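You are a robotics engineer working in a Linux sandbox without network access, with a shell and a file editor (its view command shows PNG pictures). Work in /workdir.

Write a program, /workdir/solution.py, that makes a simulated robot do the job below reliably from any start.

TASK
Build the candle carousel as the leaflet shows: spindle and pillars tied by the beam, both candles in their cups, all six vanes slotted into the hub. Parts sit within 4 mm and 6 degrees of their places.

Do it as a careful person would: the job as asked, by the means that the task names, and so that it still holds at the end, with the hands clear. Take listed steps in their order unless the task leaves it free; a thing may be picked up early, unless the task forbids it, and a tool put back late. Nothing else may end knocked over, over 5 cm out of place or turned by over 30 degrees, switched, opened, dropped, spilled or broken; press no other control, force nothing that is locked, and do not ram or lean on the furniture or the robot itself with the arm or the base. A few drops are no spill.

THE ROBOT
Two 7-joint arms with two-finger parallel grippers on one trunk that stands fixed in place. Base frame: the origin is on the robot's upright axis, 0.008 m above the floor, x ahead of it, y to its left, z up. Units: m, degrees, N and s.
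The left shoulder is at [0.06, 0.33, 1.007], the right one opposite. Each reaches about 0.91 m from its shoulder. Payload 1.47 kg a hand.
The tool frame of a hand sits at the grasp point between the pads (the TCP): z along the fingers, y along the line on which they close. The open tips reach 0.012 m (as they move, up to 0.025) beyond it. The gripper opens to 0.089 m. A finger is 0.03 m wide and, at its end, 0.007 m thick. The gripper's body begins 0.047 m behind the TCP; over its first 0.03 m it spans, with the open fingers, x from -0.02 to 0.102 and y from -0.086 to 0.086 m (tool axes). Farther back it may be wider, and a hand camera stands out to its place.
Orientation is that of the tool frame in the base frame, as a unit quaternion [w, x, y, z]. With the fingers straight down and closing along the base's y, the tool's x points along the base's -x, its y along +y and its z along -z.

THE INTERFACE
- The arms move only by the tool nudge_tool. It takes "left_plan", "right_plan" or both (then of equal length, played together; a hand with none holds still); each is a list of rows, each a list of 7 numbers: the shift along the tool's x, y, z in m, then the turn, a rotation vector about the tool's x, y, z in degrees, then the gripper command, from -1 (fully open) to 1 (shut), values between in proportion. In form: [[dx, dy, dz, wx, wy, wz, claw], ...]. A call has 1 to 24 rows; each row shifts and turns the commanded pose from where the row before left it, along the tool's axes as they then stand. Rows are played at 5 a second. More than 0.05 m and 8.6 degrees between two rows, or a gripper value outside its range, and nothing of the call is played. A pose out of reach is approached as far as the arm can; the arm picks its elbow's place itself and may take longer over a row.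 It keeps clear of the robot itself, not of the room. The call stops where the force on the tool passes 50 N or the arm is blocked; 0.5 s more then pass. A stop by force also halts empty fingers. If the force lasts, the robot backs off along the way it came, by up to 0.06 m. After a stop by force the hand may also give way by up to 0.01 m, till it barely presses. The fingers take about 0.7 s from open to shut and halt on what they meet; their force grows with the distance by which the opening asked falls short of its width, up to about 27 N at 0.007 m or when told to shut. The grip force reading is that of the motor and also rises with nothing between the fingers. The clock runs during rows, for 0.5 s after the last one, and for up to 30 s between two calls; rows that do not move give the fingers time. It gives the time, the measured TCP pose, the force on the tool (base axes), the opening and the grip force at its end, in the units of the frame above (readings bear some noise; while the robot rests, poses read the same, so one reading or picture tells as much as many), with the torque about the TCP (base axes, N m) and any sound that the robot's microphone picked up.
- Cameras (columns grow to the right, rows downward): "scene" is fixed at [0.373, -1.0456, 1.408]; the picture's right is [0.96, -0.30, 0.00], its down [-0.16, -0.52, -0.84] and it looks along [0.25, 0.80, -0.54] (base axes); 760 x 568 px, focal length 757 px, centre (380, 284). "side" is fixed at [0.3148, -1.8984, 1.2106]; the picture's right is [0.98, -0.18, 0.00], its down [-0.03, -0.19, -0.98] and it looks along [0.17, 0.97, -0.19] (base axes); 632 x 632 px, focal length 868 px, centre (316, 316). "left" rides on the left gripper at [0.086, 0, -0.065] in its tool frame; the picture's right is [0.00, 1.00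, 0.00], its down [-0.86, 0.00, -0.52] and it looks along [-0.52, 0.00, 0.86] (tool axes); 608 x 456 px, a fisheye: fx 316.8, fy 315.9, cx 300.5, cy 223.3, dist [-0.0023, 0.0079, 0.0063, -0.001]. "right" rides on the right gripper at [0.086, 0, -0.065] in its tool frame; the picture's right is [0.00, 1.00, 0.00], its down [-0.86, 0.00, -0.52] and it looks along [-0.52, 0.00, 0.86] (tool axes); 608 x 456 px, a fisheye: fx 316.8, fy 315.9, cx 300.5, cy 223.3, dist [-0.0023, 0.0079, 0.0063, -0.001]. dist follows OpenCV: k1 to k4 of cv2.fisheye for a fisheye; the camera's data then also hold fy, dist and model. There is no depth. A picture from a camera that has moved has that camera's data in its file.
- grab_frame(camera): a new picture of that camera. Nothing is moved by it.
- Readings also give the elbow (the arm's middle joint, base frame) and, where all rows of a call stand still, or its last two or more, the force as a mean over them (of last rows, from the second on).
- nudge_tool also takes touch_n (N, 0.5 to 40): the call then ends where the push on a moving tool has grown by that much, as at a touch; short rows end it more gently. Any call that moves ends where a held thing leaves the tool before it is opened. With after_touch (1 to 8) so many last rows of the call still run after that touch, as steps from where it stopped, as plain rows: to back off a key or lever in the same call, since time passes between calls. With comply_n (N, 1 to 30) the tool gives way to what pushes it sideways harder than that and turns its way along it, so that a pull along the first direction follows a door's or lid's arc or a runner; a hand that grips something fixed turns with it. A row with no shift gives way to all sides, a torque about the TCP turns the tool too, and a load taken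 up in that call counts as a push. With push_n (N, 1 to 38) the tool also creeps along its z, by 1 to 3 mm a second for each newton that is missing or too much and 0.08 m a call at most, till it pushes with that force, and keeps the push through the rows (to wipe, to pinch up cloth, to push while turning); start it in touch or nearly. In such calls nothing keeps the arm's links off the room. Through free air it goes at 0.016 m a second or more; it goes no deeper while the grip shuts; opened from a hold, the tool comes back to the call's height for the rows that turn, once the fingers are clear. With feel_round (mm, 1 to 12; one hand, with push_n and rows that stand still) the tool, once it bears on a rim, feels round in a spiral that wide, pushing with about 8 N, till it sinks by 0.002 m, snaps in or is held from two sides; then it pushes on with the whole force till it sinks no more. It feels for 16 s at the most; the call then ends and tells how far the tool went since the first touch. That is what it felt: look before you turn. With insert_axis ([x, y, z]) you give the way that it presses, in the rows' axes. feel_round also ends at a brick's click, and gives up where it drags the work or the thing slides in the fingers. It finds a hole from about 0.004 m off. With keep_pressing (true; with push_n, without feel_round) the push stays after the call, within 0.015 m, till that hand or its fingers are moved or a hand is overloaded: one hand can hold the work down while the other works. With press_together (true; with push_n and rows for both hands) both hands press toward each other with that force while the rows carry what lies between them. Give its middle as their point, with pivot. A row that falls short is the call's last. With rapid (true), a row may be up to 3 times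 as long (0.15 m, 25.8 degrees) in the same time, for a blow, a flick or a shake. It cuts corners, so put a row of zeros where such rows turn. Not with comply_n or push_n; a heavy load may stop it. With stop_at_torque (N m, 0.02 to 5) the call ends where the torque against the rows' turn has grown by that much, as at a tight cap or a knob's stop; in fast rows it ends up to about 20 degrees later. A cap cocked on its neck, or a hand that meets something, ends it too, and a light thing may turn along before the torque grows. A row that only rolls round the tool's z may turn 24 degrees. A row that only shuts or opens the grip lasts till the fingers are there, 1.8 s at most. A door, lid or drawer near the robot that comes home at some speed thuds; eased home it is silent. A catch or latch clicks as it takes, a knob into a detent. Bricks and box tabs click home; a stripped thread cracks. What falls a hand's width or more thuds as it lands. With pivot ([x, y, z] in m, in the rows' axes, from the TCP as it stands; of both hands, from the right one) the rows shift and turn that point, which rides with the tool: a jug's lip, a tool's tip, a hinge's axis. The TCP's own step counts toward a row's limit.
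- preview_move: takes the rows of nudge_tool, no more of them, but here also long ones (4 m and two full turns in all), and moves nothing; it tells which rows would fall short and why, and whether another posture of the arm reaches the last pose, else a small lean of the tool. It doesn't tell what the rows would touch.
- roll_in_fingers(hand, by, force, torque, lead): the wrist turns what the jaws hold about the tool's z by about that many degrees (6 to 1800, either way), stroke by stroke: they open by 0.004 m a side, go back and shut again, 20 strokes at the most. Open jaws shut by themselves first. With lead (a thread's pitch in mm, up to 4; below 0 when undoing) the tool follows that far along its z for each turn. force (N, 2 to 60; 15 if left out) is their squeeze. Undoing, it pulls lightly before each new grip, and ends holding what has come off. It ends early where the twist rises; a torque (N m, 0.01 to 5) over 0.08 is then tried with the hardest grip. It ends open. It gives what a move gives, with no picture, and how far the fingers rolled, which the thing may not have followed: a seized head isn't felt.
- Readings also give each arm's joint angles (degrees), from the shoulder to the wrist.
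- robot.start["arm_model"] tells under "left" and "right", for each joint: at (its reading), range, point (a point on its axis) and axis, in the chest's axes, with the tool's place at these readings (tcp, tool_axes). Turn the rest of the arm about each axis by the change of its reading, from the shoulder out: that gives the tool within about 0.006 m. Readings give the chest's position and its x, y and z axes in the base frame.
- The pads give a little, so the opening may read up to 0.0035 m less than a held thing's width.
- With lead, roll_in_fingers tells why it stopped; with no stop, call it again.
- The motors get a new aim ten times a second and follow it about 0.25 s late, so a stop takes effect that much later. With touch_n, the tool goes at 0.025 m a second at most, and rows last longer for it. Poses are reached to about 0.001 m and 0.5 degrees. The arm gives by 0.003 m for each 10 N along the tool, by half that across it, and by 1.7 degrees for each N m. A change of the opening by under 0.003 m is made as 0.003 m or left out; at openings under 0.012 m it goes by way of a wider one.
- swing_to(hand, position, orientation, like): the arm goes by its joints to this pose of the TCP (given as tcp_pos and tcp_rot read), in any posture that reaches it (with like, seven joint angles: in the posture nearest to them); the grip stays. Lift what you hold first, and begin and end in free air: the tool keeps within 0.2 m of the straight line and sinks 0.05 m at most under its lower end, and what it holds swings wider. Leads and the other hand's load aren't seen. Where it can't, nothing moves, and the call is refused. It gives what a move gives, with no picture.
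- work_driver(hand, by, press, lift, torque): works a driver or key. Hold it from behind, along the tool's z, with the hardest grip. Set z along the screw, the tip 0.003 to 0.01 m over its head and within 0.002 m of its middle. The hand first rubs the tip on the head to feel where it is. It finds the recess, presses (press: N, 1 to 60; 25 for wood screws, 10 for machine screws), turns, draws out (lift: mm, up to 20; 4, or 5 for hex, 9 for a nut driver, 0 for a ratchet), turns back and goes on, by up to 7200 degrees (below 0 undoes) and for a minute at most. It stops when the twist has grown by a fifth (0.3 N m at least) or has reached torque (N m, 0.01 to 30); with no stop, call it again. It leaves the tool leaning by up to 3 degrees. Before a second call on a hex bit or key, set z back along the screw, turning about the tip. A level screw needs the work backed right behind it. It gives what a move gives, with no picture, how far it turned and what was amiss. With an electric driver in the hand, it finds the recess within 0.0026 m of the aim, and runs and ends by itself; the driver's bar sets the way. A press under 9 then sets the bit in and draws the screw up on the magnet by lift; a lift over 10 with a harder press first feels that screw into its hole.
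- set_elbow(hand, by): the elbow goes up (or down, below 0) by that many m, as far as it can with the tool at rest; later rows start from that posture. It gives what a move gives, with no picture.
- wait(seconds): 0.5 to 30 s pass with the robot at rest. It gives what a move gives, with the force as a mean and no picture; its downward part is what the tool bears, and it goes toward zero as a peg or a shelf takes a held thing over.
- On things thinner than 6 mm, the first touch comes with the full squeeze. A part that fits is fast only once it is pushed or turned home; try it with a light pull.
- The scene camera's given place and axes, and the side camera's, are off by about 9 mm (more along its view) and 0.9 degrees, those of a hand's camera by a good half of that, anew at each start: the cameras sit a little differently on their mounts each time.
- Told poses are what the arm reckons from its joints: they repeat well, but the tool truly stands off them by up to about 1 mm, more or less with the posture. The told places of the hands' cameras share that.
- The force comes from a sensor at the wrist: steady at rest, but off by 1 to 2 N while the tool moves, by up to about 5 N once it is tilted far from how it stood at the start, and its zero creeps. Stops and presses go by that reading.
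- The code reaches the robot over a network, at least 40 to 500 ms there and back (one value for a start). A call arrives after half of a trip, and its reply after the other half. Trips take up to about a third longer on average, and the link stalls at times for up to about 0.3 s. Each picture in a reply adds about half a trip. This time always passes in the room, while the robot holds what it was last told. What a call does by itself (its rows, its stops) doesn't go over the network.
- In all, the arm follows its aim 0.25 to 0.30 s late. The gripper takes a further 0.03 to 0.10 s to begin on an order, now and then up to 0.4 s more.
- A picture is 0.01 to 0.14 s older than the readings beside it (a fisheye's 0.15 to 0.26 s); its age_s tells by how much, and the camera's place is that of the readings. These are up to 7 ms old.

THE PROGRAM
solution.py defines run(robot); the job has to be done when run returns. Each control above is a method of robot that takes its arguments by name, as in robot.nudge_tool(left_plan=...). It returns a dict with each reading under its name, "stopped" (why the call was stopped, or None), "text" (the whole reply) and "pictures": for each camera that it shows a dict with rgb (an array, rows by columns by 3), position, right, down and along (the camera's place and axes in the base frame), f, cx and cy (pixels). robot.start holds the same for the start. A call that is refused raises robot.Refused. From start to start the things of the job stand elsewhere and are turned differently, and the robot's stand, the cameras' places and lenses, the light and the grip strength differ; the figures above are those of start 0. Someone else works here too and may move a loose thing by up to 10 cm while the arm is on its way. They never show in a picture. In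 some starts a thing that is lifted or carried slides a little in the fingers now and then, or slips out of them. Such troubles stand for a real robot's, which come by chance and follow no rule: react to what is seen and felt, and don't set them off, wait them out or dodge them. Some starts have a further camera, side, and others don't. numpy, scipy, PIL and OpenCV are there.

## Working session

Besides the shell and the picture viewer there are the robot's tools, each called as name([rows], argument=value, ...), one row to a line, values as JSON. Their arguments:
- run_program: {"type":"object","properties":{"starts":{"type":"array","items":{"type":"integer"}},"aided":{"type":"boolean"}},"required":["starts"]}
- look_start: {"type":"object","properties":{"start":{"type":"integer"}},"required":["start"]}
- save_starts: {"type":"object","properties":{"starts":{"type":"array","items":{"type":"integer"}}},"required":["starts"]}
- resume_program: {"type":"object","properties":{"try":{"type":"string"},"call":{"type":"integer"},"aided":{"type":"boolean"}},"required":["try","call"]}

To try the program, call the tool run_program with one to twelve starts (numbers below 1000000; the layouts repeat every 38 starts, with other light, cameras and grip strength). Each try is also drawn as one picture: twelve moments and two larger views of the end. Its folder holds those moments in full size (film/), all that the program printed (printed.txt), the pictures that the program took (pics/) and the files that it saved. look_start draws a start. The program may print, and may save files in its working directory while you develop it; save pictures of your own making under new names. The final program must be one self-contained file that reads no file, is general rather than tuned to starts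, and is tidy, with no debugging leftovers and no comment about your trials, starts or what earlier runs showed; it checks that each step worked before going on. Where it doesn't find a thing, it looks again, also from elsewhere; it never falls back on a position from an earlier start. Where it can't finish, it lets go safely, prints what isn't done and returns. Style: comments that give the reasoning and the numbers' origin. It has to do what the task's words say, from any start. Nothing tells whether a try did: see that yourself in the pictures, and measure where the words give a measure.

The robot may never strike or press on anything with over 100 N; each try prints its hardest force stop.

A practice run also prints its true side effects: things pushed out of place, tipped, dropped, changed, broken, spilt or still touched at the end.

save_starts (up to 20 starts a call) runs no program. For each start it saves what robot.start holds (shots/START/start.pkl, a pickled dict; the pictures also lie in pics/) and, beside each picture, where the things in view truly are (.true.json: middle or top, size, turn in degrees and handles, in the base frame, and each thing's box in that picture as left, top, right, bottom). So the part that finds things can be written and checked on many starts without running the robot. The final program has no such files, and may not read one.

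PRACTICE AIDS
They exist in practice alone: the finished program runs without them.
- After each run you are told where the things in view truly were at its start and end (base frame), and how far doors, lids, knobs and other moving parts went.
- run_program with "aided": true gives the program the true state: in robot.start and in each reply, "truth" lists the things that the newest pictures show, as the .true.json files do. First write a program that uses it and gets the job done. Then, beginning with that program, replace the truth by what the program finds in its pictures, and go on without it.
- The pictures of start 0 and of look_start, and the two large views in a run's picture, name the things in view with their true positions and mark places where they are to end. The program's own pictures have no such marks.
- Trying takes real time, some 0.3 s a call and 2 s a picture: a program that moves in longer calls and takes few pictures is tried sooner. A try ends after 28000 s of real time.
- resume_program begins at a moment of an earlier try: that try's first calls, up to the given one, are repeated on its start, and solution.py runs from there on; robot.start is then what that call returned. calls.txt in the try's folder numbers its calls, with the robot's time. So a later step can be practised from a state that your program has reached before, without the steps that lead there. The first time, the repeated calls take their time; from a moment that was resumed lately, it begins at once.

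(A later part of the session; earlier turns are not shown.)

```bash
cd /workdir && cat src/a_geom.py src/b_shape.py src/c_parts.py
```

```text
import collections
import functools
import itertools

import cv2
import numpy as np
from scipy.linalg import block_diag
from scipy.sparse.csgraph import dijkstra
from scipy.spatial import cKDTree
from scipy.spatial.distance import cdist
from scipy.spatial.transform import Rotation

MM = 0.001
X, Y, Z = np.eye(3)


# ======================================================================================
# Poses: 4 x 4 matrices, metres and degrees
# ======================================================================================

def shift(x=0.0, y=0.0, z=0.0):
    pose = np.eye(4)
    pose[:3, 3] = x, y, z
    return pose


def turn(axis, degrees):
    pose = np.eye(4)
    pose[:3, :3] = cv2.Rodrigues(np.radians(degrees) * np.asarray(axis, float))[0]
    return pose


def frame(origin, z_axis, x_hint):
    """The pose at origin with that z axis, and its x axis as near to x_hint as can be."""
    z_axis = unit(z_axis)
    y_axis = unit(np.cross(z_axis, x_hint))
    pose = shift(*origin)
    pose[:3, :3] = np.column_stack([np.cross(y_axis, z_axis), y_axis, z_axis])
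    return pose


def twist(vector):
    """The pose made by a shift (m) and a rotation vector (radians)."""
    pose = shift(*vector[:3])
    pose[:3, :3] = cv2.Rodrigues(np.array(vector[3:], float))[0]
    return pose


def untwist(pose):
    return np.r_[pose[:3, 3], Rotation.from_matrix(pose[:3, :3]).as_rotvec()]


def inverse(pose):
    result = np.eye(4)
    result[:3, :3] = pose[:3, :3].T
    result[:3, 3] = -pose[:3, 3] @ pose[:3, :3]
    return result


def apply(pose, points):
    return np.asarray(points) @ pose[:3, :3].T + pose[:3, 3]


def rotate(pose, vectors):
    return np.asarray(vectors) @ pose[:3, :3].T


def length(vectors):
    return np.sqrt(np.einsum('...i,...i', vectors, vectors))


def unit(vectors):
    return np.asarray(vectors) / np.maximum(length(vectors), 1e-12)[..., None]


def apart(a, b):
    """Distance and angle between two poses."""
    step = untwist(inverse(a) @ b)
    return length(step[:3]), np.degrees(length(step[3:]))


def between(a, b, share):
    return a @ twist(share * untwist(inverse(a) @ b))


def angle_between(a, b):
    return np.degrees(np.arccos(np.clip(np.sum(unit(a) * unit(b), -1), -1, 1)))


def bearing(vector):
    return np.degrees(np.arctan2(vector[1], vector[0]))


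def heading(degrees):
    return np.array([np.cos(np.radians(degrees)), np.sin(np.radians(degrees)), 0.0])


def wrap(degrees, period=360):
    return (degrees + period / 2) % period - period / 2


# ======================================================================================
# Shapes: the edges that a picture shows of a thing, and the solids that it fills
# ======================================================================================

class Shape:
    """A rigid thing. The builders take millimetres; all that is stored is in metres.

    edges:  points on its edges, each with its tangent and the normals of the two faces
    flanks: slices of turned surfaces, whose outline depends on where the camera is
    solids: boxes and cylinders, for hiding what is behind and for keeping clear
    """

    def __init__(self, name):
        self.name = name
        self.edges, self.edge_paints = [], []
        self.flanks, self.flank_paints = [], []
        self.solids, self.solid_paints = [], []

    def edge(self, start, end, face_a, face_b, paint, pose=np.eye(4)):
        start, end = np.array(start, float), np.array(end, float)
        size = length(end - start)
        count = int(np.clip(round(size / 2.3), 1, 14))
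        # Corners are rounded by the lens's blur, so the points keep off both ends.
        margin = min(0.7, 0.25 * size) / size
        for share in margin + (1 - 2 * margin) * (np.arange(count) + 0.5) / count:
            point = apply(pose, (start + share * (end - start)) * MM)
            self.edges.append([point, *rotate(pose, unit([end - start, face_a, face_b]))])
            self.edge_paints.append(paint)

    def prism(self, outline, bottom, top, paint, pose=np.eye(4), lid=True, walls=True,
              skip=()):
        """The edges of an anticlockwise outline drawn out along z, less the sides in skip."""
        corners = np.c_[np.array(outline, float), np.zeros(len(outline))]
        following = np.roll(corners, -1, 0)
        normals = unit(np.cross(following - corners, Z))
        for i, (a, b) in enumerate(zip(corners, following)):
            if lid and i not in skip:
                self.edge(a + top * Z, b + top * Z, Z, normals[i], paint, pose)
            if walls and i not in skip:
                self.edge(a + bottom * Z, b + bottom * Z, -Z, normals[i], paint, pose)
            if walls and top - bottom > 4 and np.cross(normals[i - 1], normals[i])[2] > 0.5:
                self.edge(a + bottom * Z, a + top * Z, normals[i - 1], normals[i], paint, pose)

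    def lathe(self, profile, paint, at=(0, 0), rims=(), solid=True, flanks=True):
        """A turned profile of (radius, height), anticlockwise; rims lists its sharp corners."""
        profile = np.array(profile, float)
        steps = np.diff(profile, axis=0)
        centre = np.array([*at, 0.0])
        for i in rims:
            radius, height = profile[i]
            count = int(np.clip(radius * 2.5, 16, 64))
            for angle in np.arange(count) * 360 / count:
                out = heading(angle)
                faces = [unit(dz * out - dr * Z) for dr, dz in steps[i - 1:i + 1]]
                self.edges.append([(centre + radius * out + height * Z) * MM,
                                   np.cross(Z, out), *faces])
                self.edge_paints.append(paint)
        for (radius, height), (dr, dz) in zip(profile, steps):
            count = int(np.clip(round(dz / 2.3), 0, 20)) if flanks else 0
            for share in (np.arange(count) + 0.8) / (count + 0.6):
                self.flanks.append([*(centre + (height + share * dz) * Z) * MM,
                                    (radius + share * dr) * MM, dr / dz])
                self.flank_paints.append(paint)
            if solid and dz > 0.9:
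                self.cylinder(min(radius, radius + dr), height, height + dz, paint, at)

    def box(self, xs, ys, zs, paint, pose=np.eye(4), round_=False):
        spans = np.array([xs, ys, zs], float) * MM
        half = np.abs(spans[:, 1] - spans[:, 0]) / 2
        self.solids.append((inverse(pose @ shift(*spans.mean(1))), half, round_))
        self.solid_paints.append(paint)

    def slab(self, xs, ys, zs, paint, pose=np.eye(4)):
        """A box with all its edges."""
        self.prism([(xs[0], ys[0]), (xs[1], ys[0]), (xs[1], ys[1]), (xs[0], ys[1])], *zs, paint, pose)
        self.box(xs, ys, zs, paint, pose)

    def cylinder(self, radius, bottom, top, paint, at=(0, 0)):
        self.box((at[0] - radius, at[0] + radius), (at[1] - radius, at[1] + radius),
                 (bottom, top), paint, round_=True)

    def finish(self):
        self.edges = np.array(self.edges, float).reshape(-1, 4, 3)
        self.flanks = np.array(self.flanks, float).reshape(-1, 5)
        self.edge_paints = np.array(self.edge_paints, int)
        self.flank_paints = np.array(self.flank_paints, int)
        self.into, self.halves, self.round = (np.array(c) for c in zip(*self.solids))
        signs = np.array(list(itertools.product((-1, 1), repeat=3)))
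        corners = np.vstack([apply(inverse(into), signs * half) for into, half, _ in self.solids])
        self.middle = (corners.min(0) + corners.max(0)) / 2
        self.extent = (corners.max(0) - corners.min(0)) / 2
        self.radius = length(corners - self.middle).max()
        self.balls = np.vstack([self.fill(*solid) for solid in self.solids])
        return self

    @staticmethod
    def fill(into, half, round_):
        """Balls (x, y, z, radius) that stand for a solid; they bulge a little to cover its edges."""
        radius = max(half.min(), 3 * MM)
        lines = [np.linspace(-room, room, 1 + int(np.ceil(room / (0.75 * radius))))
                 for room in np.maximum(half - radius, 0)]
        centres = np.array(list(itertools.product(*lines)))
        if round_:
            centres = centres[length(centres[:, :2]) <= max(half[0] - 0.5 * radius, 0)]
        return np.c_[apply(inverse(into), centres), np.full(len(centres), 1.25 * radius)]

    def distances(self, points):
        """Signed distances of points (in the shape's frame) from each of its solids."""
        result = np.empty((len(self.solids), len(points)))
        for row, (into, half, round_) in zip(result, self.solids):
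            local = into[:3, :3] @ points.T + into[:3, 3:]
            over = np.abs(local) - half[:, None]
            if round_:
                over = np.array([np.hypot(local[0], local[1]) - half[0], over[2]])
            row[:] = length(np.maximum(over, 0).T) + np.minimum(over.max(0), 0)
        return result

    def distance(self, points):
        return self.distances(points).min(0)

    def hides(self, eye, points, grow):
        """Which of the sight lines from eye to points pass through the solids, grown so much."""
        start = (self.into[:, :3, :3] @ eye + self.into[:, :3, 3])[:, None]
        ray = (points - eye) @ self.into[:, :3, :3].transpose(0, 2, 1) + 1e-12
        half = np.maximum(self.halves + grow, 1e-5)[:, None]
        first, second = (-half - start) / ray, (half - start) / ray
        enter, leave = np.minimum(first, second).max(2), np.maximum(first, second).min(2)
        flat = (ray[..., :2] ** 2).sum(2)
        nearest = -(ray[..., :2] * start[..., :2]).sum(2) / flat
        chord = nearest ** 2 - ((start[..., :2] ** 2).sum(2) - half[..., 0] ** 2) / flat
        chord = np.where(self.round[:, None], np.sign(chord) * np.sqrt(np.abs(chord)), np.inf)
        enter, leave = np.maximum(enter, nearest - chord), np.minimum(leave, nearest + chord)
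        return (np.maximum(enter, 0) < np.minimum(leave, 1)).any(0)

    def outline(self, eye):
        """The edges seen from eye: points, unit vectors across the edge (outward), paints,
        and whether the edge stands against a background or is a crease between two faces."""
        points, tangents, face_a, face_b = self.edges.transpose(1, 0, 2)
        to_eye = unit(eye - points)
        facing = np.array([(face_a * to_eye).sum(1), (face_b * to_eye).sum(1)])
        # Next to a face seen edge on, a crease melts into the outline and can't be told from it.
        crease = (facing.min(0) > 0.2) & ((face_a * face_b).sum(1) < 0.6)
        shown = (facing.max(0) > 0.03) & ((facing.min(0) < 0) | crease)
        groups = [(points[shown], tangents[shown], (face_a + face_b)[shown],
                   self.edge_paints[shown], facing.min(0)[shown] < 0)]
        centres, radii, slopes = self.flanks[:, :3], self.flanks[:, 3:4], self.flanks[:, 4:]
        level = (eye - centres) * [1, 1, 0]
        cosine = (radii + slopes * (eye - centres)[:, 2:]) / (length(level)[:, None] + 1e-9)
        shown = np.abs(cosine[:, 0]) < 0.8
        sine = np.sqrt(np.maximum(1 - cosine ** 2, 0))
        for side in (-1, 1):
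            out = cosine * unit(level) + side * sine * np.cross(Z, unit(level))
            groups.append(((centres + radii * out)[shown], unit(Z + slopes * out)[shown],
                           out[shown], self.flank_paints[shown], shown[shown]))
        points, tangents, outward, paints, free = (np.concatenate(c) for c in zip(*groups))
        across = np.cross(unit(points - eye), tangents)
        shown = (length(across) > 0.25) & ~self.hides(eye, points, -0.15 * MM)
        across = unit(across) * np.where((across * outward).sum(1) < 0, -1, 1)[:, None]
        return points[shown], across[shown], paints[shown], free[shown]


# ======================================================================================
# The parts: paints, measures (mm, taken from close pictures) and ways to hold them
# ======================================================================================

ANY, RED, WOOD, BROWN, BRASS, WHITE, BLACK, BLUE = range(8)


def ramp(values, zero, one):
    return np.clip((values - zero) / (one - zero), 0, 1)


def hues(rgb):
    """Log ratios of red and of blue to green, which shade and exposure leave alone."""
    logs = np.log(cv2.GaussianBlur(rgb.astype(np.float32), (0, 0), 0.7) + 6)
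    return logs[..., [0, 2]] - logs[..., [1]]


def colour_cast(rgb):
    """How far a camera's hues are off, going by the blue table top."""
    hue = hues(rgb)
    blue = hue[(hue[..., 1] - hue[..., 0] > 0.15) & (rgb[..., 1] > 50)]
    return np.median(blue, 0) - [-0.18, 0.15] if len(blue) > 10000 else np.zeros(2)


def paint_maps(rgb, cast):
    """For each paint, how well each pixel matches it; the bounds lie between the paints' hues."""
    red, blue = (hues(rgb) - cast.astype(np.float32)).transpose(2, 0, 1)
    bright = rgb.max(2).astype(np.float32)
    warm, ruddy = ramp(red - blue, 0.15, 0.35), red + 0.7 * blue
    return np.array([
        np.full(red.shape, 0.7),
        ramp(red + 1.3 * blue, 0.2, 0.45),
        warm * ramp(ruddy, 0.135, 0.085) * ramp(ruddy, -0.17, -0.09),
        warm * ramp(ruddy, 0.07, 0.12) * ramp(ruddy, 0.45, 0.3),
        warm * ramp(ruddy, -0.03, -0.15),
        ramp(np.hypot(red - 0.03, blue + 0.05), 0.18, 0.1) * ramp(bright, 55, 85),
        ramp(bright, 90, 60),
        ramp(blue - red, 0.05, 0.15)], np.float32)


SOCKET_SPAN, CUP_SPAN = 68, 71            # from the base's middle, along its x and its y
PLATE_TOP, SOCKET_TOP, BEARING_TOP = 18.7, 34, 38
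PEG, PILLAR_LENGTH, SPINDLE_LENGTH = 12, 166, 200
BEAM_HEIGHT = 13
HUB_FLAT, HUB_HEIGHT = 26, 22
VANE_HALF = 5.9                           # half the height and width of a vane's root
BLADE_TWIST = 35


def mirrored(half):
    """An outline from its half at negative y."""
    return half + [(x, -y) for x, y in half[::-1] if y]


def base_shape():
    shape = Shape('base')
    shape.lathe([(0, 3), (97, 3), (97, 9.6), (91.7, 9.6), (91.7, PLATE_TOP), (0, PLATE_TOP)],
                BROWN, rims=(1, 2, 4), flanks=False)
    for side in (-1, 1):
        shape.lathe([(11.8, PLATE_TOP), (11.8, 33.7), (5, 33.7), (5, PLATE_TOP)],
                    RED, (side * SOCKET_SPAN, 0), rims=(1, 2))
        shape.lathe([(16.4, PLATE_TOP), (16.4, 24.2), (10, 24.2), (10, 33.8), (7.7, 33.8)],
                    BRASS, (0, side * CUP_SPAN), rims=(1, 3))
    shape.lathe([(8.8, PLATE_TOP), (8.8, BEARING_TOP), (3, BEARING_TOP)], BRASS, rims=(1,))
    return shape.finish()


def spindle_shape():
    shape = Shape('spindle')
    shape.lathe([(0, 0), (2.4, 0), (2.4, 23.3)], ANY, rims=(1,))
    shape.lathe([(0, 23.3), (43.8, 23.3), (43.8, 27.7), (0, 27.7)], WHITE, rims=(1, 2))
    shape.lathe([(6.5, 27.7), (6.5, 133.5), (0, 133.5)], WOOD, rims=(1,))
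    shape.lathe([(2.5, 133.5), (2.5, 199.6), (0, 199.6)], ANY, rims=(1,))
    # The figures on the disc may stand any way round, so they count as one drum.
    shape.cylinder(38, 33, 46, ANY)
    shape.cylinder(32, 46, 72, ANY)
    return shape.finish()


def pillar_shape():
    shape = Shape('pillar')
    foot = [(0, 0.3), (4.45, 0.3), (4.45, 12.3), (9, 12.3), (9, 20), (6.4, 25), (8.3, 30), (7, 35)]
    shape.lathe(foot + [(r, PILLAR_LENGTH - z) for r, z in foot[::-1]], WOOD, rims=(1, 3, 12, 14))
    return shape.finish()


def candle_shape():
    shape = Shape('candle')
    shape.lathe([(0, 0), (6.9, 0), (6.9, 63.6), (1, 72), (0, 72)], RED, rims=(1, 2))
    return shape.finish()


def beam_shape():
    shape = Shape('beam')
    shape.slab((-83.9, 83.9), (-11.95, 11.95), (0.1, BEAM_HEIGHT - 0.1), RED)
    for x, radius in ((-SOCKET_SPAN, 4.7), (0, 2.9), (SOCKET_SPAN, 4.7)):
        shape.lathe([(11, BEAM_HEIGHT), (radius, BEAM_HEIGHT), (radius, 0), (11, 0)],
                    RED, (x, 0), rims=(1, 2))
    return shape.finish()


SLOT = mirrored([(0, -2.9), (-3.7, -2.9), (-3.7, -5.3), (-10.3, -5.3)])


def hub_shape():
    shape = Shape('hub')
    half_side = HUB_FLAT * np.tan(np.pi / 6)
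    side = np.array([(0, -half_side)] + SLOT) + [HUB_FLAT, 0]
    outline = np.vstack([side @ turn(Z, 60 * k)[:2, :2].T for k in range(6)])
    shape.prism(outline, 0, HUB_HEIGHT, RED, walls=False)
    shape.prism(outline[::len(side)], 0, HUB_HEIGHT, RED, lid=False)
    shape.lathe([(3, 10), (3, 0), (10, 0)], RED, rims=(1,))
    for k in range(3):
        shape.box((-HUB_FLAT, HUB_FLAT), (-half_side, half_side), (0, HUB_HEIGHT), RED, turn(Z, 60 * k))
    return shape.finish()


def vane_shape():
    """The origin lies in the slot's mouth, x runs to the blade's tip."""
    shape = Shape('vane')
    heights = (-VANE_HALF, VANE_HALF)
    shape.prism(mirrored([(-9.7, -4.78), (-4, -4.78), (-4, -2.53), (0.6, -2.53)]), *heights,
                WOOD, skip=(3,))
    shape.prism(mirrored([(0.6, -2.53), (0.6, -VANE_HALF), (24, -VANE_HALF)]), -5.65, 5.65,
                WOOD, skip=(5,))
    shape.box((-9.7, -4), (-4.78, 4.78), heights, WOOD)
    shape.box((-5, 2), (-2.53, 2.53), heights, WOOD)
    shape.box((0.6, 24), heights, (-5.65, 5.65), WOOD)
    blade = turn(X, BLADE_TWIST)
    shape.prism(mirrored([(24, -7.8), (74.2, -19.7), (82, -11.9), (84.1, 0)]), -1.2, 1.2,
                WOOD, blade, skip=(6,))
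    for start, end, half_width in ((23, 82, 7.6), (35, 82, 10.4), (48, 80, 13.5), (61, 77, 16.6)):
        shape.box((start, end), (-half_width, half_width), (-1.2, 1.2), WOOD, blade)
    return shape.finish()


def plank_shape(name, long, wide, high):
    shape = Shape(name)
    shape.slab((-long / 2, long / 2), (-wide / 2, wide / 2), (0, high), BROWN)
    return shape.finish()


def leaflet_shape():
    """A tent of card whose printed side faces -y."""
    shape = Shape('leaflet')
    front = shift(y=-96 * MM) @ turn(X, -20)
    shape.prism([(-210, 0), (210, 0), (210, 2), (-210, 2)], 0, 281, WHITE, front)
    # Its foot stands out against the table; the rest is as pale as the wall behind it.
    shape.box((-210, 210), (0, 3), (0, 30), WHITE, front)
    shape.box((-210, 210), (0, 3), (30, 281), ANY, front)
    shape.box((-210, 210), (-3, 0), (0, 281), ANY, shift(y=96 * MM) @ turn(X, 20))
    return shape.finish()


def finger_root(gap):
    """A finger hangs on a 55 mm link, so it comes forward as it shuts (mm along the tool's z)."""
    return -90.9 + np.sqrt(55 ** 2 - (gap / 2 - 9) ** 2)


FINGER_LENGTH, FINGER_HALF = 59.5, 15


@functools.lru_cache(64)
def hand_shape(gap):
    """The gripper in the tool frame at an opening in mm, with its camera and the last link."""
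    shape = Shape('hand')
    y, z = gap / 2, finger_root(gap)
    for side in (turn(Z, 0), turn(Z, 180)):
        finger = side @ shift(0, (y + 0.1) * MM, z * MM)
        pad = [(-14.6, 24), (14.6, 24), (14.6, 57.4), (12.6, 59.4), (-12.6, 59.4), (-14.6, 57.4)]
        shape.prism(pad, -6.8, 0, BLACK, finger @ turn(X, 90), walls=False, skip=(0, 2, 4))
        for x in (-1, 1):
            shape.edge((16 * x, 6.8, 47), (16 * x, 6.8, 57), x * X, Y, BLACK, finger)
            shape.edge((15.3 * x, 2, 59), (15.3 * x, 7, 59), x * X, Z, BLACK, finger)
            shape.edge((14 * x, 8, 43.45), (14 * x, 11, 43.45), x * X, Z, BLACK, finger)
        shape.box((-14.6, 14.6), (0, 6.8), (36, 58.8), BLACK, finger)
        shape.box((-14, 14), (0.5, 11.5), (15, 43.4), BLACK, finger)
        shape.box((-16, 16), (3, 22), (6, 24), BLACK, finger)
        shape.box((-12, 12), (12, 34), (-8, 12), BLACK, finger)
        for start, end, half_width in (((0, 35, -91), (0, y + 26, z), 7),
                                       ((0, 20, -76), (0, y + 11, z + 15), 16)):
            link = side @ frame(np.array(start) * MM, np.subtract(end, start), X)
            shape.box((-half_width, half_width), (-7, 7), (0, 55), BLACK, link)
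    shape.box((-21, 21), (-50, 50), (-110, -47), WHITE)
    shape.box((-32, 32), (-48, 48), (-150, -88), WHITE)
    shape.cylinder(40, -290, -135, WHITE)
    shape.box((-62, -30), (-16, 16), (-114, -72), BLACK)
    shape.finish()
    # The camera and its stalk are there to be kept clear of; they hide nothing from the camera.
    stalk = np.array([(93, 0, -75, 27), (68, 0, -102, 13), (50, 0, -118, 13)]) * MM
    shape.balls = np.vstack([shape.balls, stalk])
    return shape


BASE, SPINDLE, PILLAR, CANDLE = base_shape(), spindle_shape(), pillar_shape(), candle_shape()
BEAM, HUB, VANE = beam_shape(), hub_shape(), vane_shape()
RAIL, BLOCK = plank_shape('rail', 276, 40, 26), plank_shape('block', 280, 60, 23)
LEAFLET = leaflet_shape()
RODS = SPINDLE, PILLAR, CANDLE

DOWN = turn(X, 180)    # fingers down, camera toward +x


def raised(mm):
    return shift(z=mm * MM)


# How each thing can rest above the table top, and the turn after which it looks the same again.
# The first are the ways in which the kit is laid out; the others come of a fall.
RESTS = {
    BASE: [(raised(0), 180)], RAIL: [(raised(0), 180)], BLOCK: [(raised(0), 180)],
    LEAFLET: [(turn(Z, -160), 140)],
    SPINDLE: [(raised(0), 1), (raised(1.2) @ turn(Y, 29.5), 360), (raised(49) @ turn(Y, 103.5), 360)],
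    PILLAR: [(raised(10), 1), (raised(9) @ turn(Y, 90), 180)],
    CANDLE: [(raised(5), 1), (raised(0), 1), (raised(7) @ turn(Y, 90), 360)],
    BEAM: [(raised(0), 180), (raised(12) @ turn(X, 90), 180)],
    HUB: [(raised(0), 60), (raised(HUB_HEIGHT) @ turn(X, 180), 60), (raised(HUB_FLAT) @ turn(Y, 90), 360)],
    VANE: [(raised(20.1) @ turn(Y, 3), 360), (raised(11) @ turn(Y, 6.5) @ turn(X, -33.5), 360)],
}
LAID_OUT = {shape: rests[:2 if shape in (SPINDLE, HUB, VANE) else 1] for shape, rests in RESTS.items()}
# The rests in which a part is put down to be taken anew.
LAYOVERS = {SPINDLE: RESTS[SPINDLE][1:2], PILLAR: RESTS[PILLAR][1:], CANDLE: RESTS[CANDLE][1:],
            BEAM: RESTS[BEAM], HUB: RESTS[HUB], VANE: RESTS[VANE][1:]}

ROUND = [turn(Z, angle) for angle in range(0, 360, 15)]
# The poses, in a part's own frame, in which it is the same as before.
SYMMETRIES = {
    SPINDLE: ROUND, CANDLE: ROUND, BASE: ROUND,
    PILLAR: ROUND + [raised(PILLAR_LENGTH) @ turn(X, 180) @ spin for spin in ROUND],
    BEAM: [side @ spin for side in (raised(0), raised(BEAM_HEIGHT) @ turn(X, 180)) for spin in ROUND[::12]],
    HUB: ROUND[::4], VANE: [turn(X, 0), turn(X, 180)],
}

# The leaflet's steps in their order: where each part sits on the base, or a vane on the hub.
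NEEDLE_TIP, HUB_HOLE = 220.2, 12
SEATS = {
    SPINDLE: [raised(NEEDLE_TIP - SPINDLE_LENGTH)],
    PILLAR: [shift(x=side * SOCKET_SPAN * MM) @ raised(21) for side in (-1, 1)],
    CANDLE: [shift(y=side * CUP_SPAN * MM) @ raised(20.3) for side in (-1, 1)],
    BEAM: [raised(175)],
    HUB: [raised(NEEDLE_TIP - HUB_HOLE)],
    VANE: [turn(Z, 60 * k) @ shift(x=25.85 * MM) @ raised(16.1) for k in range(6)],
}
# The turns about its upright axis with which a part may go into its seat.
SPINS = {SPINDLE: ROUND, PILLAR: ROUND, CANDLE: ROUND, BEAM: ROUND[::12], HUB: ROUND, VANE: ROUND[:1]}


class Grasp:
    """The tool's pose on a part, the fingers closing along the part's y on width (mm).

    The tool points down, leaning toward +x by pitch. The fingers' lowest corner, or for a
    pitch of 0 the middle of their ends, lies at (x, z). They open by slack a side to get there.
    """

    def __init__(self, width, pitch, x, z, slack, cost=0.0, turned=np.eye(4), firm=True):
        tip = finger_root(width) + FINGER_LENGTH
        self.pose = (turned @ shift(x * MM, 0, z * MM) @ turn(Y, -pitch) @ DOWN
                     @ shift(np.sign(pitch) * FINGER_HALF * MM, 0, -tip * MM))
        self.width, self.gap, self.cost, self.firm = width, width + 2 * slack, cost, firm
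        self.pitch = pitch  # DEV


def crossing(width, height, pitch, beyond, cost=0.0):
    """A grasp on a rod along z, which the tool's axis crosses at height, beyond (mm) from the tips."""
    sine, cosine = np.sin(np.radians(pitch)), np.cos(np.radians(pitch))
    return Grasp(width, pitch, beyond * sine - np.sign(pitch) * FINGER_HALF * cosine,
                 height - beyond * cosine - FINGER_HALF * abs(sine), 8, cost)


def rod_grasps(width, height, pitches):
    """Deep grasps, and shallow ones whose tips end 5.5 mm past the axis, for a rod that lies."""
    shallow = [(pitch, (5.5 - FINGER_HALF * np.cos(np.radians(pitch))) / abs(np.sin(np.radians(pitch))))
               for pitch in (-60, -45, 45, 60, 75, 90)]
    return ([crossing(width, height, pitch, 12, 0.4 * (pitch < 0)) for pitch in pitches]
            + [crossing(width, height, pitch, beyond, 2.0 - abs(pitch) / 90) for pitch, beyond in shallow])


def slab_grasps(width, lowest):
    """Grasps on a flat part, with the pads' patch about its middle."""
    return [Grasp(width, pitch, np.sign(pitch) * (abs(pitch) - 45) / 3.5, lowest, 7,
                  (abs(pitch) / 70) ** 2 + 0.3 * (pitch < 0)) for pitch in (-35, -20, 0, 20, 35, 50, 62)]


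def vane_grasps():
    """A finger is wider than a vane's root, so only its corner dips in between hub and blade,
    with the camera over the tenon. The loose grasps pinch a lying vane by its root's edges."""
    grasps = []
    for z, pitches, cost in ((-3.5, (35, 42, 50, 58), 0.0), (-1.0, (24, 32, 40, 50, 58), 0.8)):
        for pitch in pitches:
            slope = np.tan(np.radians(pitch))
            nearest, farthest = (6.6 - z) / slope, 21.8 - (5.5 - z) * slope
            grasps.append(Grasp(2 * VANE_HALF, pitch, -(nearest + farthest) / 2, z, 3,
                                cost + ((pitch - 40) / 30) ** 2, turn(Z, 180)))
    for roll, pitch, end in itertools.product((18, 34, 50), (-25, 0, 25, 45), (0, 180)):
        grasps.append(Grasp(15.5, pitch, (11 if pitch else 8) * np.cos(np.radians(end)), -5.5, 7,
                            1.0 + abs(roll - 34) / 30, turn(X, roll) @ turn(Z, end), firm=False))
    return grasps


GRASPS = {
    SPINDLE: rod_grasps(13, 112, (-45, -30, 30, 45, 60, 75)),
    PILLAR: rod_grasps(14, 100, (-40, 35, 50, 65, 80)) + [crossing(18, 148, pitch, 12, 1.5) for pitch in (0, 20)],
    CANDLE: rod_grasps(14, 52, (-30, -15, 0, 15, 30, 45, 60)),
    BEAM: slab_grasps(24, 2), HUB: slab_grasps(2 * HUB_FLAT, 3), VANE: vane_grasps(),
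}
FORKS = [grasp for grasp in GRASPS[VANE] if grasp.firm][:4]
```

```bash
cd /workdir && cat src/d_vision.py src/e_search.py
```

```text
# ======================================================================================
# Seeing: fitting shapes to the edges in the hand cameras' pictures
# ======================================================================================

class Placed:
    """A pose that a fit may adjust."""

    def __init__(self, pose):
        self.pose = pose


class Thing(Placed):
    """A shape with a pose: in the tool frame of the arm that holds it, in the frame of the
    part that bears it, or else in the base frame."""

    def __init__(self, shape, pose, holder=None, bearer=None):
        super().__init__(pose)
        self.shape, self.holder, self.bearer = shape, holder, bearer

    @property
    def place(self):
        """Its pose in the base frame."""
        if self.holder:
            return self.holder.pose @ self.pose
        return self.bearer.place @ self.pose if self.bearer else self.pose

    def chain(self):
        return [self] + (self.bearer.chain() if self.bearer else [])


def doubt(mm, degrees, axes=np.eye(4)):
    """The covariance of a pose, from its spreads along and about the given axes of its frame."""
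    spreads = np.r_[np.broadcast_to(mm, 3) * MM, np.radians(np.broadcast_to(degrees, 3))]
    basis = np.kron(np.eye(2), axes[:3, :3])
    basis[:3, 3:] = np.cross(axes[:3, 3], axes[:3, :3].T).T
    return basis @ np.diag(spreads ** 2) @ basis.T


def level_doubt(thing, mm, degrees):
    """The same along the room's axes, about the thing's middle."""
    return doubt(mm, degrees, frame(thing.shape.middle, thing.place[2, :3], thing.place[0, :3]))


class View:
    """A picture from a hand camera, with how both hands stood when it was taken."""

    def __init__(self, picture, arm, arms):
        self.picture, self.arm = picture, arm
        self.told = {each: each.pose for each in arms}
        self.errors = {each: each.error for each in arms}
        self.hands = [each.hand for each in arms]
        # Light blurs before the camera's gamma is put on, so edges are found with that undone.
        self.rgb = 81 * (picture['rgb'].astype(np.float32) / 130) ** 1.6
        self.paints = paint_maps(picture['rgb'], arm.cast)

    def tool(self, arm):
        return self.told[arm] @ self.errors[arm].pose

    @property
    def camera(self):
        return self.tool(self.arm) @ self.arm.mount.pose

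    def place(self, thing):
        return self.tool(thing.holder) @ thing.pose if thing.holder else thing.place

    def pixels(self, points):
        """Where points of the base frame show."""
        return project(self.picture, apply(inverse(self.camera), points))

    def shows(self, points, things=(), grow=1.0 * MM):
        """Which points lie in the picture, with neither a hand nor one of things before them."""
        shown = in_picture(self.picture, self.pixels(points))
        placed = [(thing.shape, self.place(thing)) for thing in (*self.hands, *things)]
        return shown & ~hidden(self.camera[:3, 3], points, placed, grow)


def told_camera(picture):
    return frame(picture['position'], np.array(picture['along']), np.array(picture['right']))


def project(lens, points):
    """OpenCV's fisheye model, from the camera's frame to pixels."""
    off_axis = np.hypot(points[..., 0], points[..., 1]) + 1e-12
    angle = np.arctan2(off_axis, points[..., 2])
    bent = np.minimum(angle, 1.6) ** 2
    scale = angle * np.polyval([*lens['dist'][::-1], 1], bent) / off_axis
    return points[..., :2] * scale[..., None] * [lens['f'], lens['fy']] + [lens['cx'], lens['cy']]


def in_picture(lens, pixels, border=4):
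    """Inside the frame, and inside the lens's circle, which cuts the corners off at 1.08 f."""
    rows, columns = lens['rgb'].shape[:2]
    inside = (pixels > border) & (pixels < [columns - 1 - border, rows - 1 - border])
    return inside.all(-1) & (length(pixels - [lens['cx'], lens['cy']]) < 1.08 * lens['f'] - border)


def hidden(eye, points, placed, grow):
    """Which points are hidden from eye by any of the (shape, pose) pairs."""
    result = np.zeros(len(points), bool)
    rays = points - eye
    for shape, pose in placed:
        middle = apply(pose, shape.middle) - eye
        share = np.clip(rays @ middle / (rays ** 2).sum(1), 0, 1)
        near = ~result & (length(share[:, None] * rays - middle) < shape.radius + 2 * grow)
        if near.any():
            back = inverse(pose)
            result[near] = shape.hides(apply(back, eye), apply(back, points[near]), grow)
    return result


def sample(image, pixels, how=cv2.INTER_LINEAR):
    """The image's values at a two-dimensional array of pixels."""
    return cv2.remap(image, pixels.astype(np.float32), None, how, borderMode=cv2.BORDER_REPLICATE)


class Trace:
    """What one view shows across each visible edge point of one thing, reach pixels each way."""

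    STEP = 0.5    # pixels between the samples across an edge
    SIDE = 4      # samples from an edge to where its two sides show their own colours

    def __init__(self, view, thing, others, reach):
        self.view, self.thing = view, thing
        pose = view.place(thing)
        points, across, paints, free = thing.shape.outline(apply(inverse(pose), view.camera[:3, 3]))
        world = apply(pose, points)
        covers = [(other.shape, view.place(other)) for other in (*view.hands, *others)
                  if other is not thing]
        # Very near the lens, the shape's own small errors would count for many pixels.
        shown = in_picture(view.picture, view.pixels(world)) & (length(world - view.camera[:3, 3]) > 55 * MM)
        shown[shown] = ~hidden(view.camera[:3, 3], world[shown], covers, 0.8 * MM)
        self.points, self.paints, self.free = points[shown], paints[shown], free[shown]
        self.count = len(self.points)
        if self.count:
            to_camera = inverse(view.camera) @ pose
            self.across = rotate(to_camera, across[shown])
            sights = apply(to_camera, self.points)
            # An edge is good to 0.4 pixels, and the shapes are good to 0.2 mm.
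            self.noise = np.hypot(0.4, 0.2 * MM * view.picture['f'] / length(sights))
            self.read(unit(sights), reach)

    def read(self, sights, reach):
        view, side = self.view, self.SIDE
        half = int(reach / self.STEP) + 1
        self.offsets = np.arange(-half, half + 1) * self.STEP
        steps = np.arange(-half - side, half + side + 1) * self.STEP / view.picture['f']
        lines = sights[:, None] + steps[:, None] * self.across[:, None]
        # Three lines side by side average the grain out without blurring the edge.
        along = 0.8 * np.cross(sights, self.across)[:, None] / view.picture['f']
        pixels = [project(view.picture, lines + k * along) for k in (-1, 0, 1)]
        colours = sum(sample(view.rgb, p, cv2.INTER_CUBIC) for p in pixels) / 3
        self.slope = length(colours[:, side + 1:1 - side] - colours[:, side - 1:-side - 1])
        painted = np.zeros(lines.shape[:2])
        for paint in set(self.paints):
            painted[self.paints == paint] = sample(view.paints[paint], pixels[1][self.paints == paint])
        self.inside, outside = painted[:, :-2 * side], painted[:, 2 * side:]
        # An edge counts by its contrast, up to a limit, and more with the right paint within.
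        contrast = self.slope / (self.slope + 3 + 0.05 * colours[:, side:-side].mean(2))
        ends = np.where(self.free[:, None], np.maximum(self.inside - outside, 0), 0)
        self.strength = contrast * (0.25 + 0.5 * self.inside + 0.5 * ends)

    def drift(self):
        """How far, in pixels across the edges, the points have gone since they were traced."""
        to_camera = inverse(self.view.camera) @ self.view.place(self.thing)
        return self.view.picture['f'] * (unit(apply(to_camera, self.points)) * self.across).sum(1)

    def nearest_edges(self, drift):
        """For each point the best edge near its drift: where it is, and how clear."""
        before, here, after = self.slope[:, :-2], self.slope[:, 1:-1], self.slope[:, 2:]
        peak = (here >= before) & (here > after)
        bend = np.minimum(before - 2 * here + after, -1e-6)
        places = self.offsets[1:-1] + self.STEP * np.clip(0.5 * (before - after) / bend, -1, 1)
        clear = peak * self.strength[:, 1:-1]
        best = (clear / (1 + ((places - drift[:, None]) / 2) ** 2)).argmax(1)
        rows = np.arange(self.count)
        return places[rows, best], clear[rows, best]

    def gradient(self, loose):
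        """Pixels of drift for each point, per step of each loose pose in its own frame."""
        view, thing = self.view, self.thing
        world = apply(view.place(thing), self.points)
        pull = rotate(view.camera, self.across)
        pull *= view.picture['f'] / length(world - view.camera[:3, 3])[:, None]
        links = [(view.arm.mount, view.camera, -1), (view.errors[view.arm], view.tool(view.arm), -1)]
        links += [(link, view.place(link), 1) for link in thing.chain()]
        if thing.holder:
            links.append((view.errors[thing.holder], view.tool(thing.holder), 1))
        result = np.zeros((self.count, 6 * len(loose)))
        for placed, pose, sign in links:
            if placed in loose:
                back, at = inverse(pose), 6 * loose.index(placed)
                local = rotate(back, pull)
                result[:, at:at + 6] += sign * np.c_[local, np.cross(apply(back, world), local)]
        return result

    def equations(self, loose, tolerance):
        """This trace's share of the normal equations, with the right side as the last column."""
        drift = self.drift()
        places, clear = self.nearest_edges(drift)
        misses = (places - drift) / self.noise
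        weights = (clear / 0.6) ** 2 / (1 + (misses / tolerance) ** 2 / 2) ** 2    # stray edges fade out
        # Light and shade swell, shrink or shift a whole outline a little; that tells nothing of its pose.
        common = np.c_[0.7 * self.free, 0.25 * self.across]
        rows = np.c_[common, self.gradient(loose) / self.noise[:, None], misses]
        terms = rows.T @ (rows * weights[:, None])
        return terms[4:-1, 4:] - terms[4:-1, :4] @ np.linalg.solve(terms[:4, :4] + np.eye(4), terms[:4, 4:])


def trace_all(views, things, others, reach):
    traces = [Trace(view, thing, others, reach) for view in views for thing in things]
    return [trace for trace in traces if trace.count]


class Fit:
    """Moves the poses in doubts till things lie on their edges in the views.

    Each keeps within its covariance of its prior, or else of where it is now. others are the
    things that may stand in the way.
    """

    def __init__(self, views, doubts, others=(), priors=()):
        self.views, self.others, self.loose = views, others, list(doubts)
        self.priors = {placed: placed.pose for placed in doubts} | dict(priors)
        self.doubts = {placed: covariance.copy() for placed, covariance in doubts.items()}
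        for placed, covariance in self.doubts.items():
            if isinstance(placed, Thing) and placed.shape in RODS:
                covariance[5], covariance[:, 5], covariance[5, 5] = 0, 0, 1e-10

    def hunt(self, placed, things, reach, views=None):
        """Bring things onto their edges from up to reach pixels away, by moving one pose.

        Many poses are tried on the edges read once; the best of them breed the next round,
        while the edges are blurred less and less.
        """
        traces = trace_all(views or self.views, things, self.others, reach)
        if not traces:
            return
        gradient = np.vstack([trace.gradient([placed]) for trace in traces]).astype(np.float32)
        strength = np.vstack([trace.strength for trace in traces]).astype(np.float32)
        strength = np.pad(strength - strength.mean(1, keepdims=True), ((0, 0), (1, 1)))
        starts = np.arange(len(strength)) * strength.shape[1]
        root = np.linalg.cholesky(self.doubts[placed])
        now = np.linalg.solve(root, untwist(inverse(self.priors[placed]) @ placed.pose))
        random = np.random.default_rng(0)
        tried = now + random.normal(size=(2000, 6)) * np.linspace(0, 1.5, 2000)[:, None] ** 0.5
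        for blur in np.geomspace(reach / 6, 0.5, 6):
            blurred = cv2.GaussianBlur(strength, (0, 1), blur / Trace.STEP).ravel()
            columns = ((tried - now) @ root.T).astype(np.float32) @ gradient.T / Trace.STEP
            columns = np.clip(columns + strength.shape[1] / 2, 0, strength.shape[1] - 1).astype(int)
            scores = blurred[starts + columns].mean(1) - 0.001 * (tried ** 2).sum(1)
            best = tried[np.argsort(-scores)[:40]]
            scatter = 0.6 * np.linalg.cholesky(np.cov(best.T) + 1e-4 * np.eye(6))
            parents = best[(random.random(500) ** 2 * len(best)).astype(int)]
            tried = np.vstack([now, best, parents + random.normal(size=parents.shape) @ scatter.T])
        placed.pose = placed.pose @ twist(root @ (best[0] - now))

    def settle(self, things, reaches=(3, 2)):
        """Least squares on the nearest edges. Returns each pose's remaining doubt."""
        loose = self.loose
        normal = firmness = block_diag(*(np.linalg.inv(self.doubts[placed]) for placed in loose))
        for reach in reaches:
            traces = trace_all(self.views, things, self.others, reach)
            for tolerance in reach * np.array([1.0, 0.6, 0.4, 0.4]):
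                normal = firmness.copy()
                push = -firmness @ np.concatenate([untwist(inverse(self.priors[placed]) @ placed.pose)
                                                   for placed in loose])
                for trace in traces:
                    terms = trace.equations(loose, tolerance)
                    normal += terms[:, :-1]
                    push += terms[:, -1]
                for placed, step in zip(loose, np.linalg.solve(normal, push).reshape(-1, 6)):
                    placed.pose = placed.pose @ twist(step)
        covariance = np.linalg.inv(normal)
        return {placed: covariance[6 * i:6 * i + 6, 6 * i:6 * i + 6] for i, placed in enumerate(loose)}


def agreement(views, thing, others=()):
    """The share of a thing's visible outline that the pictures bear out, and its point count."""
    borne, count = 0.0, 0
    for trace in trace_all(views, [thing], others, 2):
        places, clear = trace.nearest_edges(np.zeros(trace.count))
        painted = trace.inside[:, len(trace.offsets) // 2] > 0.2
        borne += (trace.free & painted & (np.abs(places) < 1) & (clear > 0.2)).sum()
        count += trace.free.sum()
    return borne / (count + 3), count


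# ======================================================================================
# Searching: finding things on the table by their paint
# ======================================================================================

class Chart:
    """What a set of views shows above a patch of the table, layer by layer.

    A place inside a thing has that thing's paint from wherever it is seen, and a place beside
    it has not. So a thing is found by sliding its inside and its surroundings over the layers.
    """

    CELL = 3 * MM

    def __init__(self, views, low, high):
        self.views, self.low = views, np.array(low)
        self.size = np.ceil((np.array(high) - low) / self.CELL / 8).astype(int) * 8
        self.clear = [self.past_the_hands(view) for view in views]
        self.layers = {}

    @staticmethod
    def past_the_hands(view):
        """The part of a picture that shows the room."""
        lens = view.picture
        rows, columns = lens['rgb'].shape[:2]
        pixels = np.stack(np.meshgrid(np.arange(2, columns, 4), np.arange(2, rows, 4)), -1)
        off_axis = (pixels - [lens['cx'], lens['cy']]) / [lens['f'], lens['fy']]
        angle = length(off_axis)[..., None]
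        rays = np.concatenate([np.sin(angle) * unit(off_axis), np.cos(angle)], -1)
        loads = [arm.load for arm in view.told if arm.load]
        shown = view.shows(apply(view.camera, 0.4 * rays.reshape(-1, 3)), loads, 3 * MM)
        return cv2.resize(shown.reshape(pixels.shape[:2]).astype(np.float32), (columns, rows))

    def sightings(self, paint, height):
        """Each view's share of the paint on the cells at that height, and whether it sees them."""
        coarse = np.stack(np.meshgrid(*(np.arange(3.5, n, 8) for n in self.size), indexing='ij'), -1)
        points = np.insert(self.low + coarse * self.CELL, 2, height, -1)
        for view, clear in zip(self.views, self.clear):
            pixels = cv2.resize(view.pixels(points).astype(np.float32), None, fx=8, fy=8)
            yield sample(view.paints[paint], pixels), sample(clear, pixels)

    def layer(self, paint, height):
        key = paint, round(height / (4 * MM))
        if key not in self.layers:
            shares, seen = np.array(list(self.sightings(paint, key[1] * 4 * MM))).swapaxes(0, 1)
            self.layers[key] = (shares * seen).sum(0) / (seen.sum(0) + 0.3)
        return self.layers[key]

    def table_height(self, lowest, highest):
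        """The height at which the views agree best on what is table top and what is not."""
        def discord(height):
            shares, seen = np.array(list(self.sightings(BLUE, height))).swapaxes(0, 1)
            mean = (shares * seen).sum(0) / (seen.sum(0) + 1e-6)
            return (seen * (shares - mean) ** 2).sum() / np.maximum(seen.sum(0) - 1, 0).sum()

        # The outlines that agree are those of the flat parts, about 12 mm above the top.
        return min(np.arange(lowest, highest, 4 * MM), key=discord) - 12 * MM

    def table_outline(self, height):
        blue = (self.layer(BLUE, height) > 0.5).astype(np.uint8)
        cells = np.argwhere(cv2.morphologyEx(blue, cv2.MORPH_OPEN, np.ones((15, 15))))
        return cv2.convexHull((self.low + cells * self.CELL).astype(np.float32))

    def candidates(self, shape, rests, table):
        """The likely poses of a shape on the table, best first, as (score, pose)."""
        found = []
        rows, columns = self.size
        for rest, period in rests:
            rest = shift(*-apply(rest, shape.middle)[:2], table.height) @ rest
            marks = list(probes(shape, rest))
            reach = max(length(point[:2]) for point, _, _ in marks)
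            count = int(np.ceil(np.radians(period) * reach / (3 * MM + reach / 12)))
            turns = np.array([turn(Z, period * k / count) for k in range(count)])
            scores = np.zeros((count, rows, columns), np.float32)
            for point, paint, weight in marks:
                layer = np.float32(weight) * self.layer(paint, max(point[2], table.height))
                for score, (i, j) in zip(scores, np.round(turns[:, :2, :3] @ point / self.CELL).astype(int)):
                    score[max(-i, 0):rows - max(i, 0), max(-j, 0):columns - max(j, 0)] += (
                        layer[max(i, 0):rows - max(-i, 0), max(j, 0):columns - max(-j, 0)])
            best = scores.max(0)
            for i, j in np.argwhere((best >= cv2.dilate(best, np.ones((9, 9)))) & (best > 0.15)):
                place = self.low + np.array([i, j]) * self.CELL
                if table.room(place) > -10 * MM:
                    found.append((best[i, j], shift(*place) @ turns[scores[:, i, j].argmax()] @ rest))
        return sorted(found, key=lambda candidate: -candidate[0])


class Table:
    def __init__(self, height, outline=None):
        self.height, self.outline = height, outline

    def room(self, place):
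        """How far within the table's edge a place lies."""
        return cv2.pointPolygonTest(self.outline, (float(place[0]), float(place[1])), True)


@functools.lru_cache(None)
def cloud(shape):
    """For each paint of a shape: points within it, points a little outside, and how little."""
    halo = 4 * MM + shape.radius / 25
    points = shape.middle + (shape.extent + 2 * halo) * np.random.default_rng(0).uniform(-1, 1, (80000, 3))
    distances = shape.distances(points)
    result = {}
    for paint in set(shape.solid_paints) - {ANY}:
        away = distances[np.equal(shape.solid_paints, paint)].min(0)
        result[paint] = points[away < 0][:1500], points[(away > halo) & (away < 2 * halo)], halo
    return result


def probes(shape, rest, count=40):
    """(point, paint, weight): within a resting shape a paint counts for it, beside it against it."""
    for paint, (inside, outside, halo) in cloud(shape).items():
        inside, outside = apply(rest, inside), apply(rest, outside)
        beside = outside[cKDTree(inside[:, :2]).query(outside[:, :2])[0] > halo]
        for sign, points in ((1, inside), (-1, beside)):
            # Each next point is the farthest from those taken, which spreads them evenly.
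            nearest = np.full(len(points), np.inf)
            for _ in range(count):
                point = points[nearest.argmax()]
                nearest = np.minimum(nearest, length(points - point))
                yield point, paint, sign / count / len(cloud(shape))


def overlap(thing, other, margin):
    """The share of a thing that lies within margin of another."""
    points = np.vstack([inside[::10] for inside, _, _ in cloud(thing.shape).values()])
    return np.mean(other.shape.distance(apply(inverse(other.place) @ thing.place, points)) < margin)


def refine(views, thing, others, spread, reach=10):
    """Fit a thing to the views within spread (a covariance); returns its agreement."""
    fit = Fit(views, {thing: spread}, others)
    fit.hunt(thing, [thing], reach)
    fit.settle([thing])
    return agreement(views, thing, others)


def find(chart, shape, rests, table, known, count=1):
    """Up to count things of that shape that the views bear out and that aren't among the known."""
    found, sure = [], []
    for score, pose in chart.candidates(shape, rests, table)[:4 * count + 20]:
        thing = Thing(shape, pose)
        if len(sure) >= count and score < 0.8 * sure[count - 1]:
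            break
        if any(overlap(thing, other, 3 * MM) > 0.5 for other in known):
            continue
        off = max(2.5, (shape.radius / 0.07) ** 2)    # mm; the larger a thing, the vaguer its place
        spread = level_doubt(thing, (off, off, 0.5), (0.05, 0.05, 3))
        share, points = refine(chart.views, thing, known, spread, 5 + 2 * off)
        log('cand', shape.name, round(score, 2), round(share, 2), points, thing.pose[:3, 3], thing.pose[:3, 2])  # DEV
        if share > 0.45:
            # Of two fits to one thing, the one that accounts for more edges is right.
            found = sorted(found + [((share - 0.45) * points, share, score, thing)], key=lambda fit: -fit[0])
            found = [fit for i, fit in enumerate(found)
                     if all(overlap(fit[-1], better[-1], 10 * MM) < 0.4 for better in found[:i])]
            sure = sorted((score for _, share, score, _ in found if share > 0.65), reverse=True)
    return [fit[-1] for fit in found[:count]]
```

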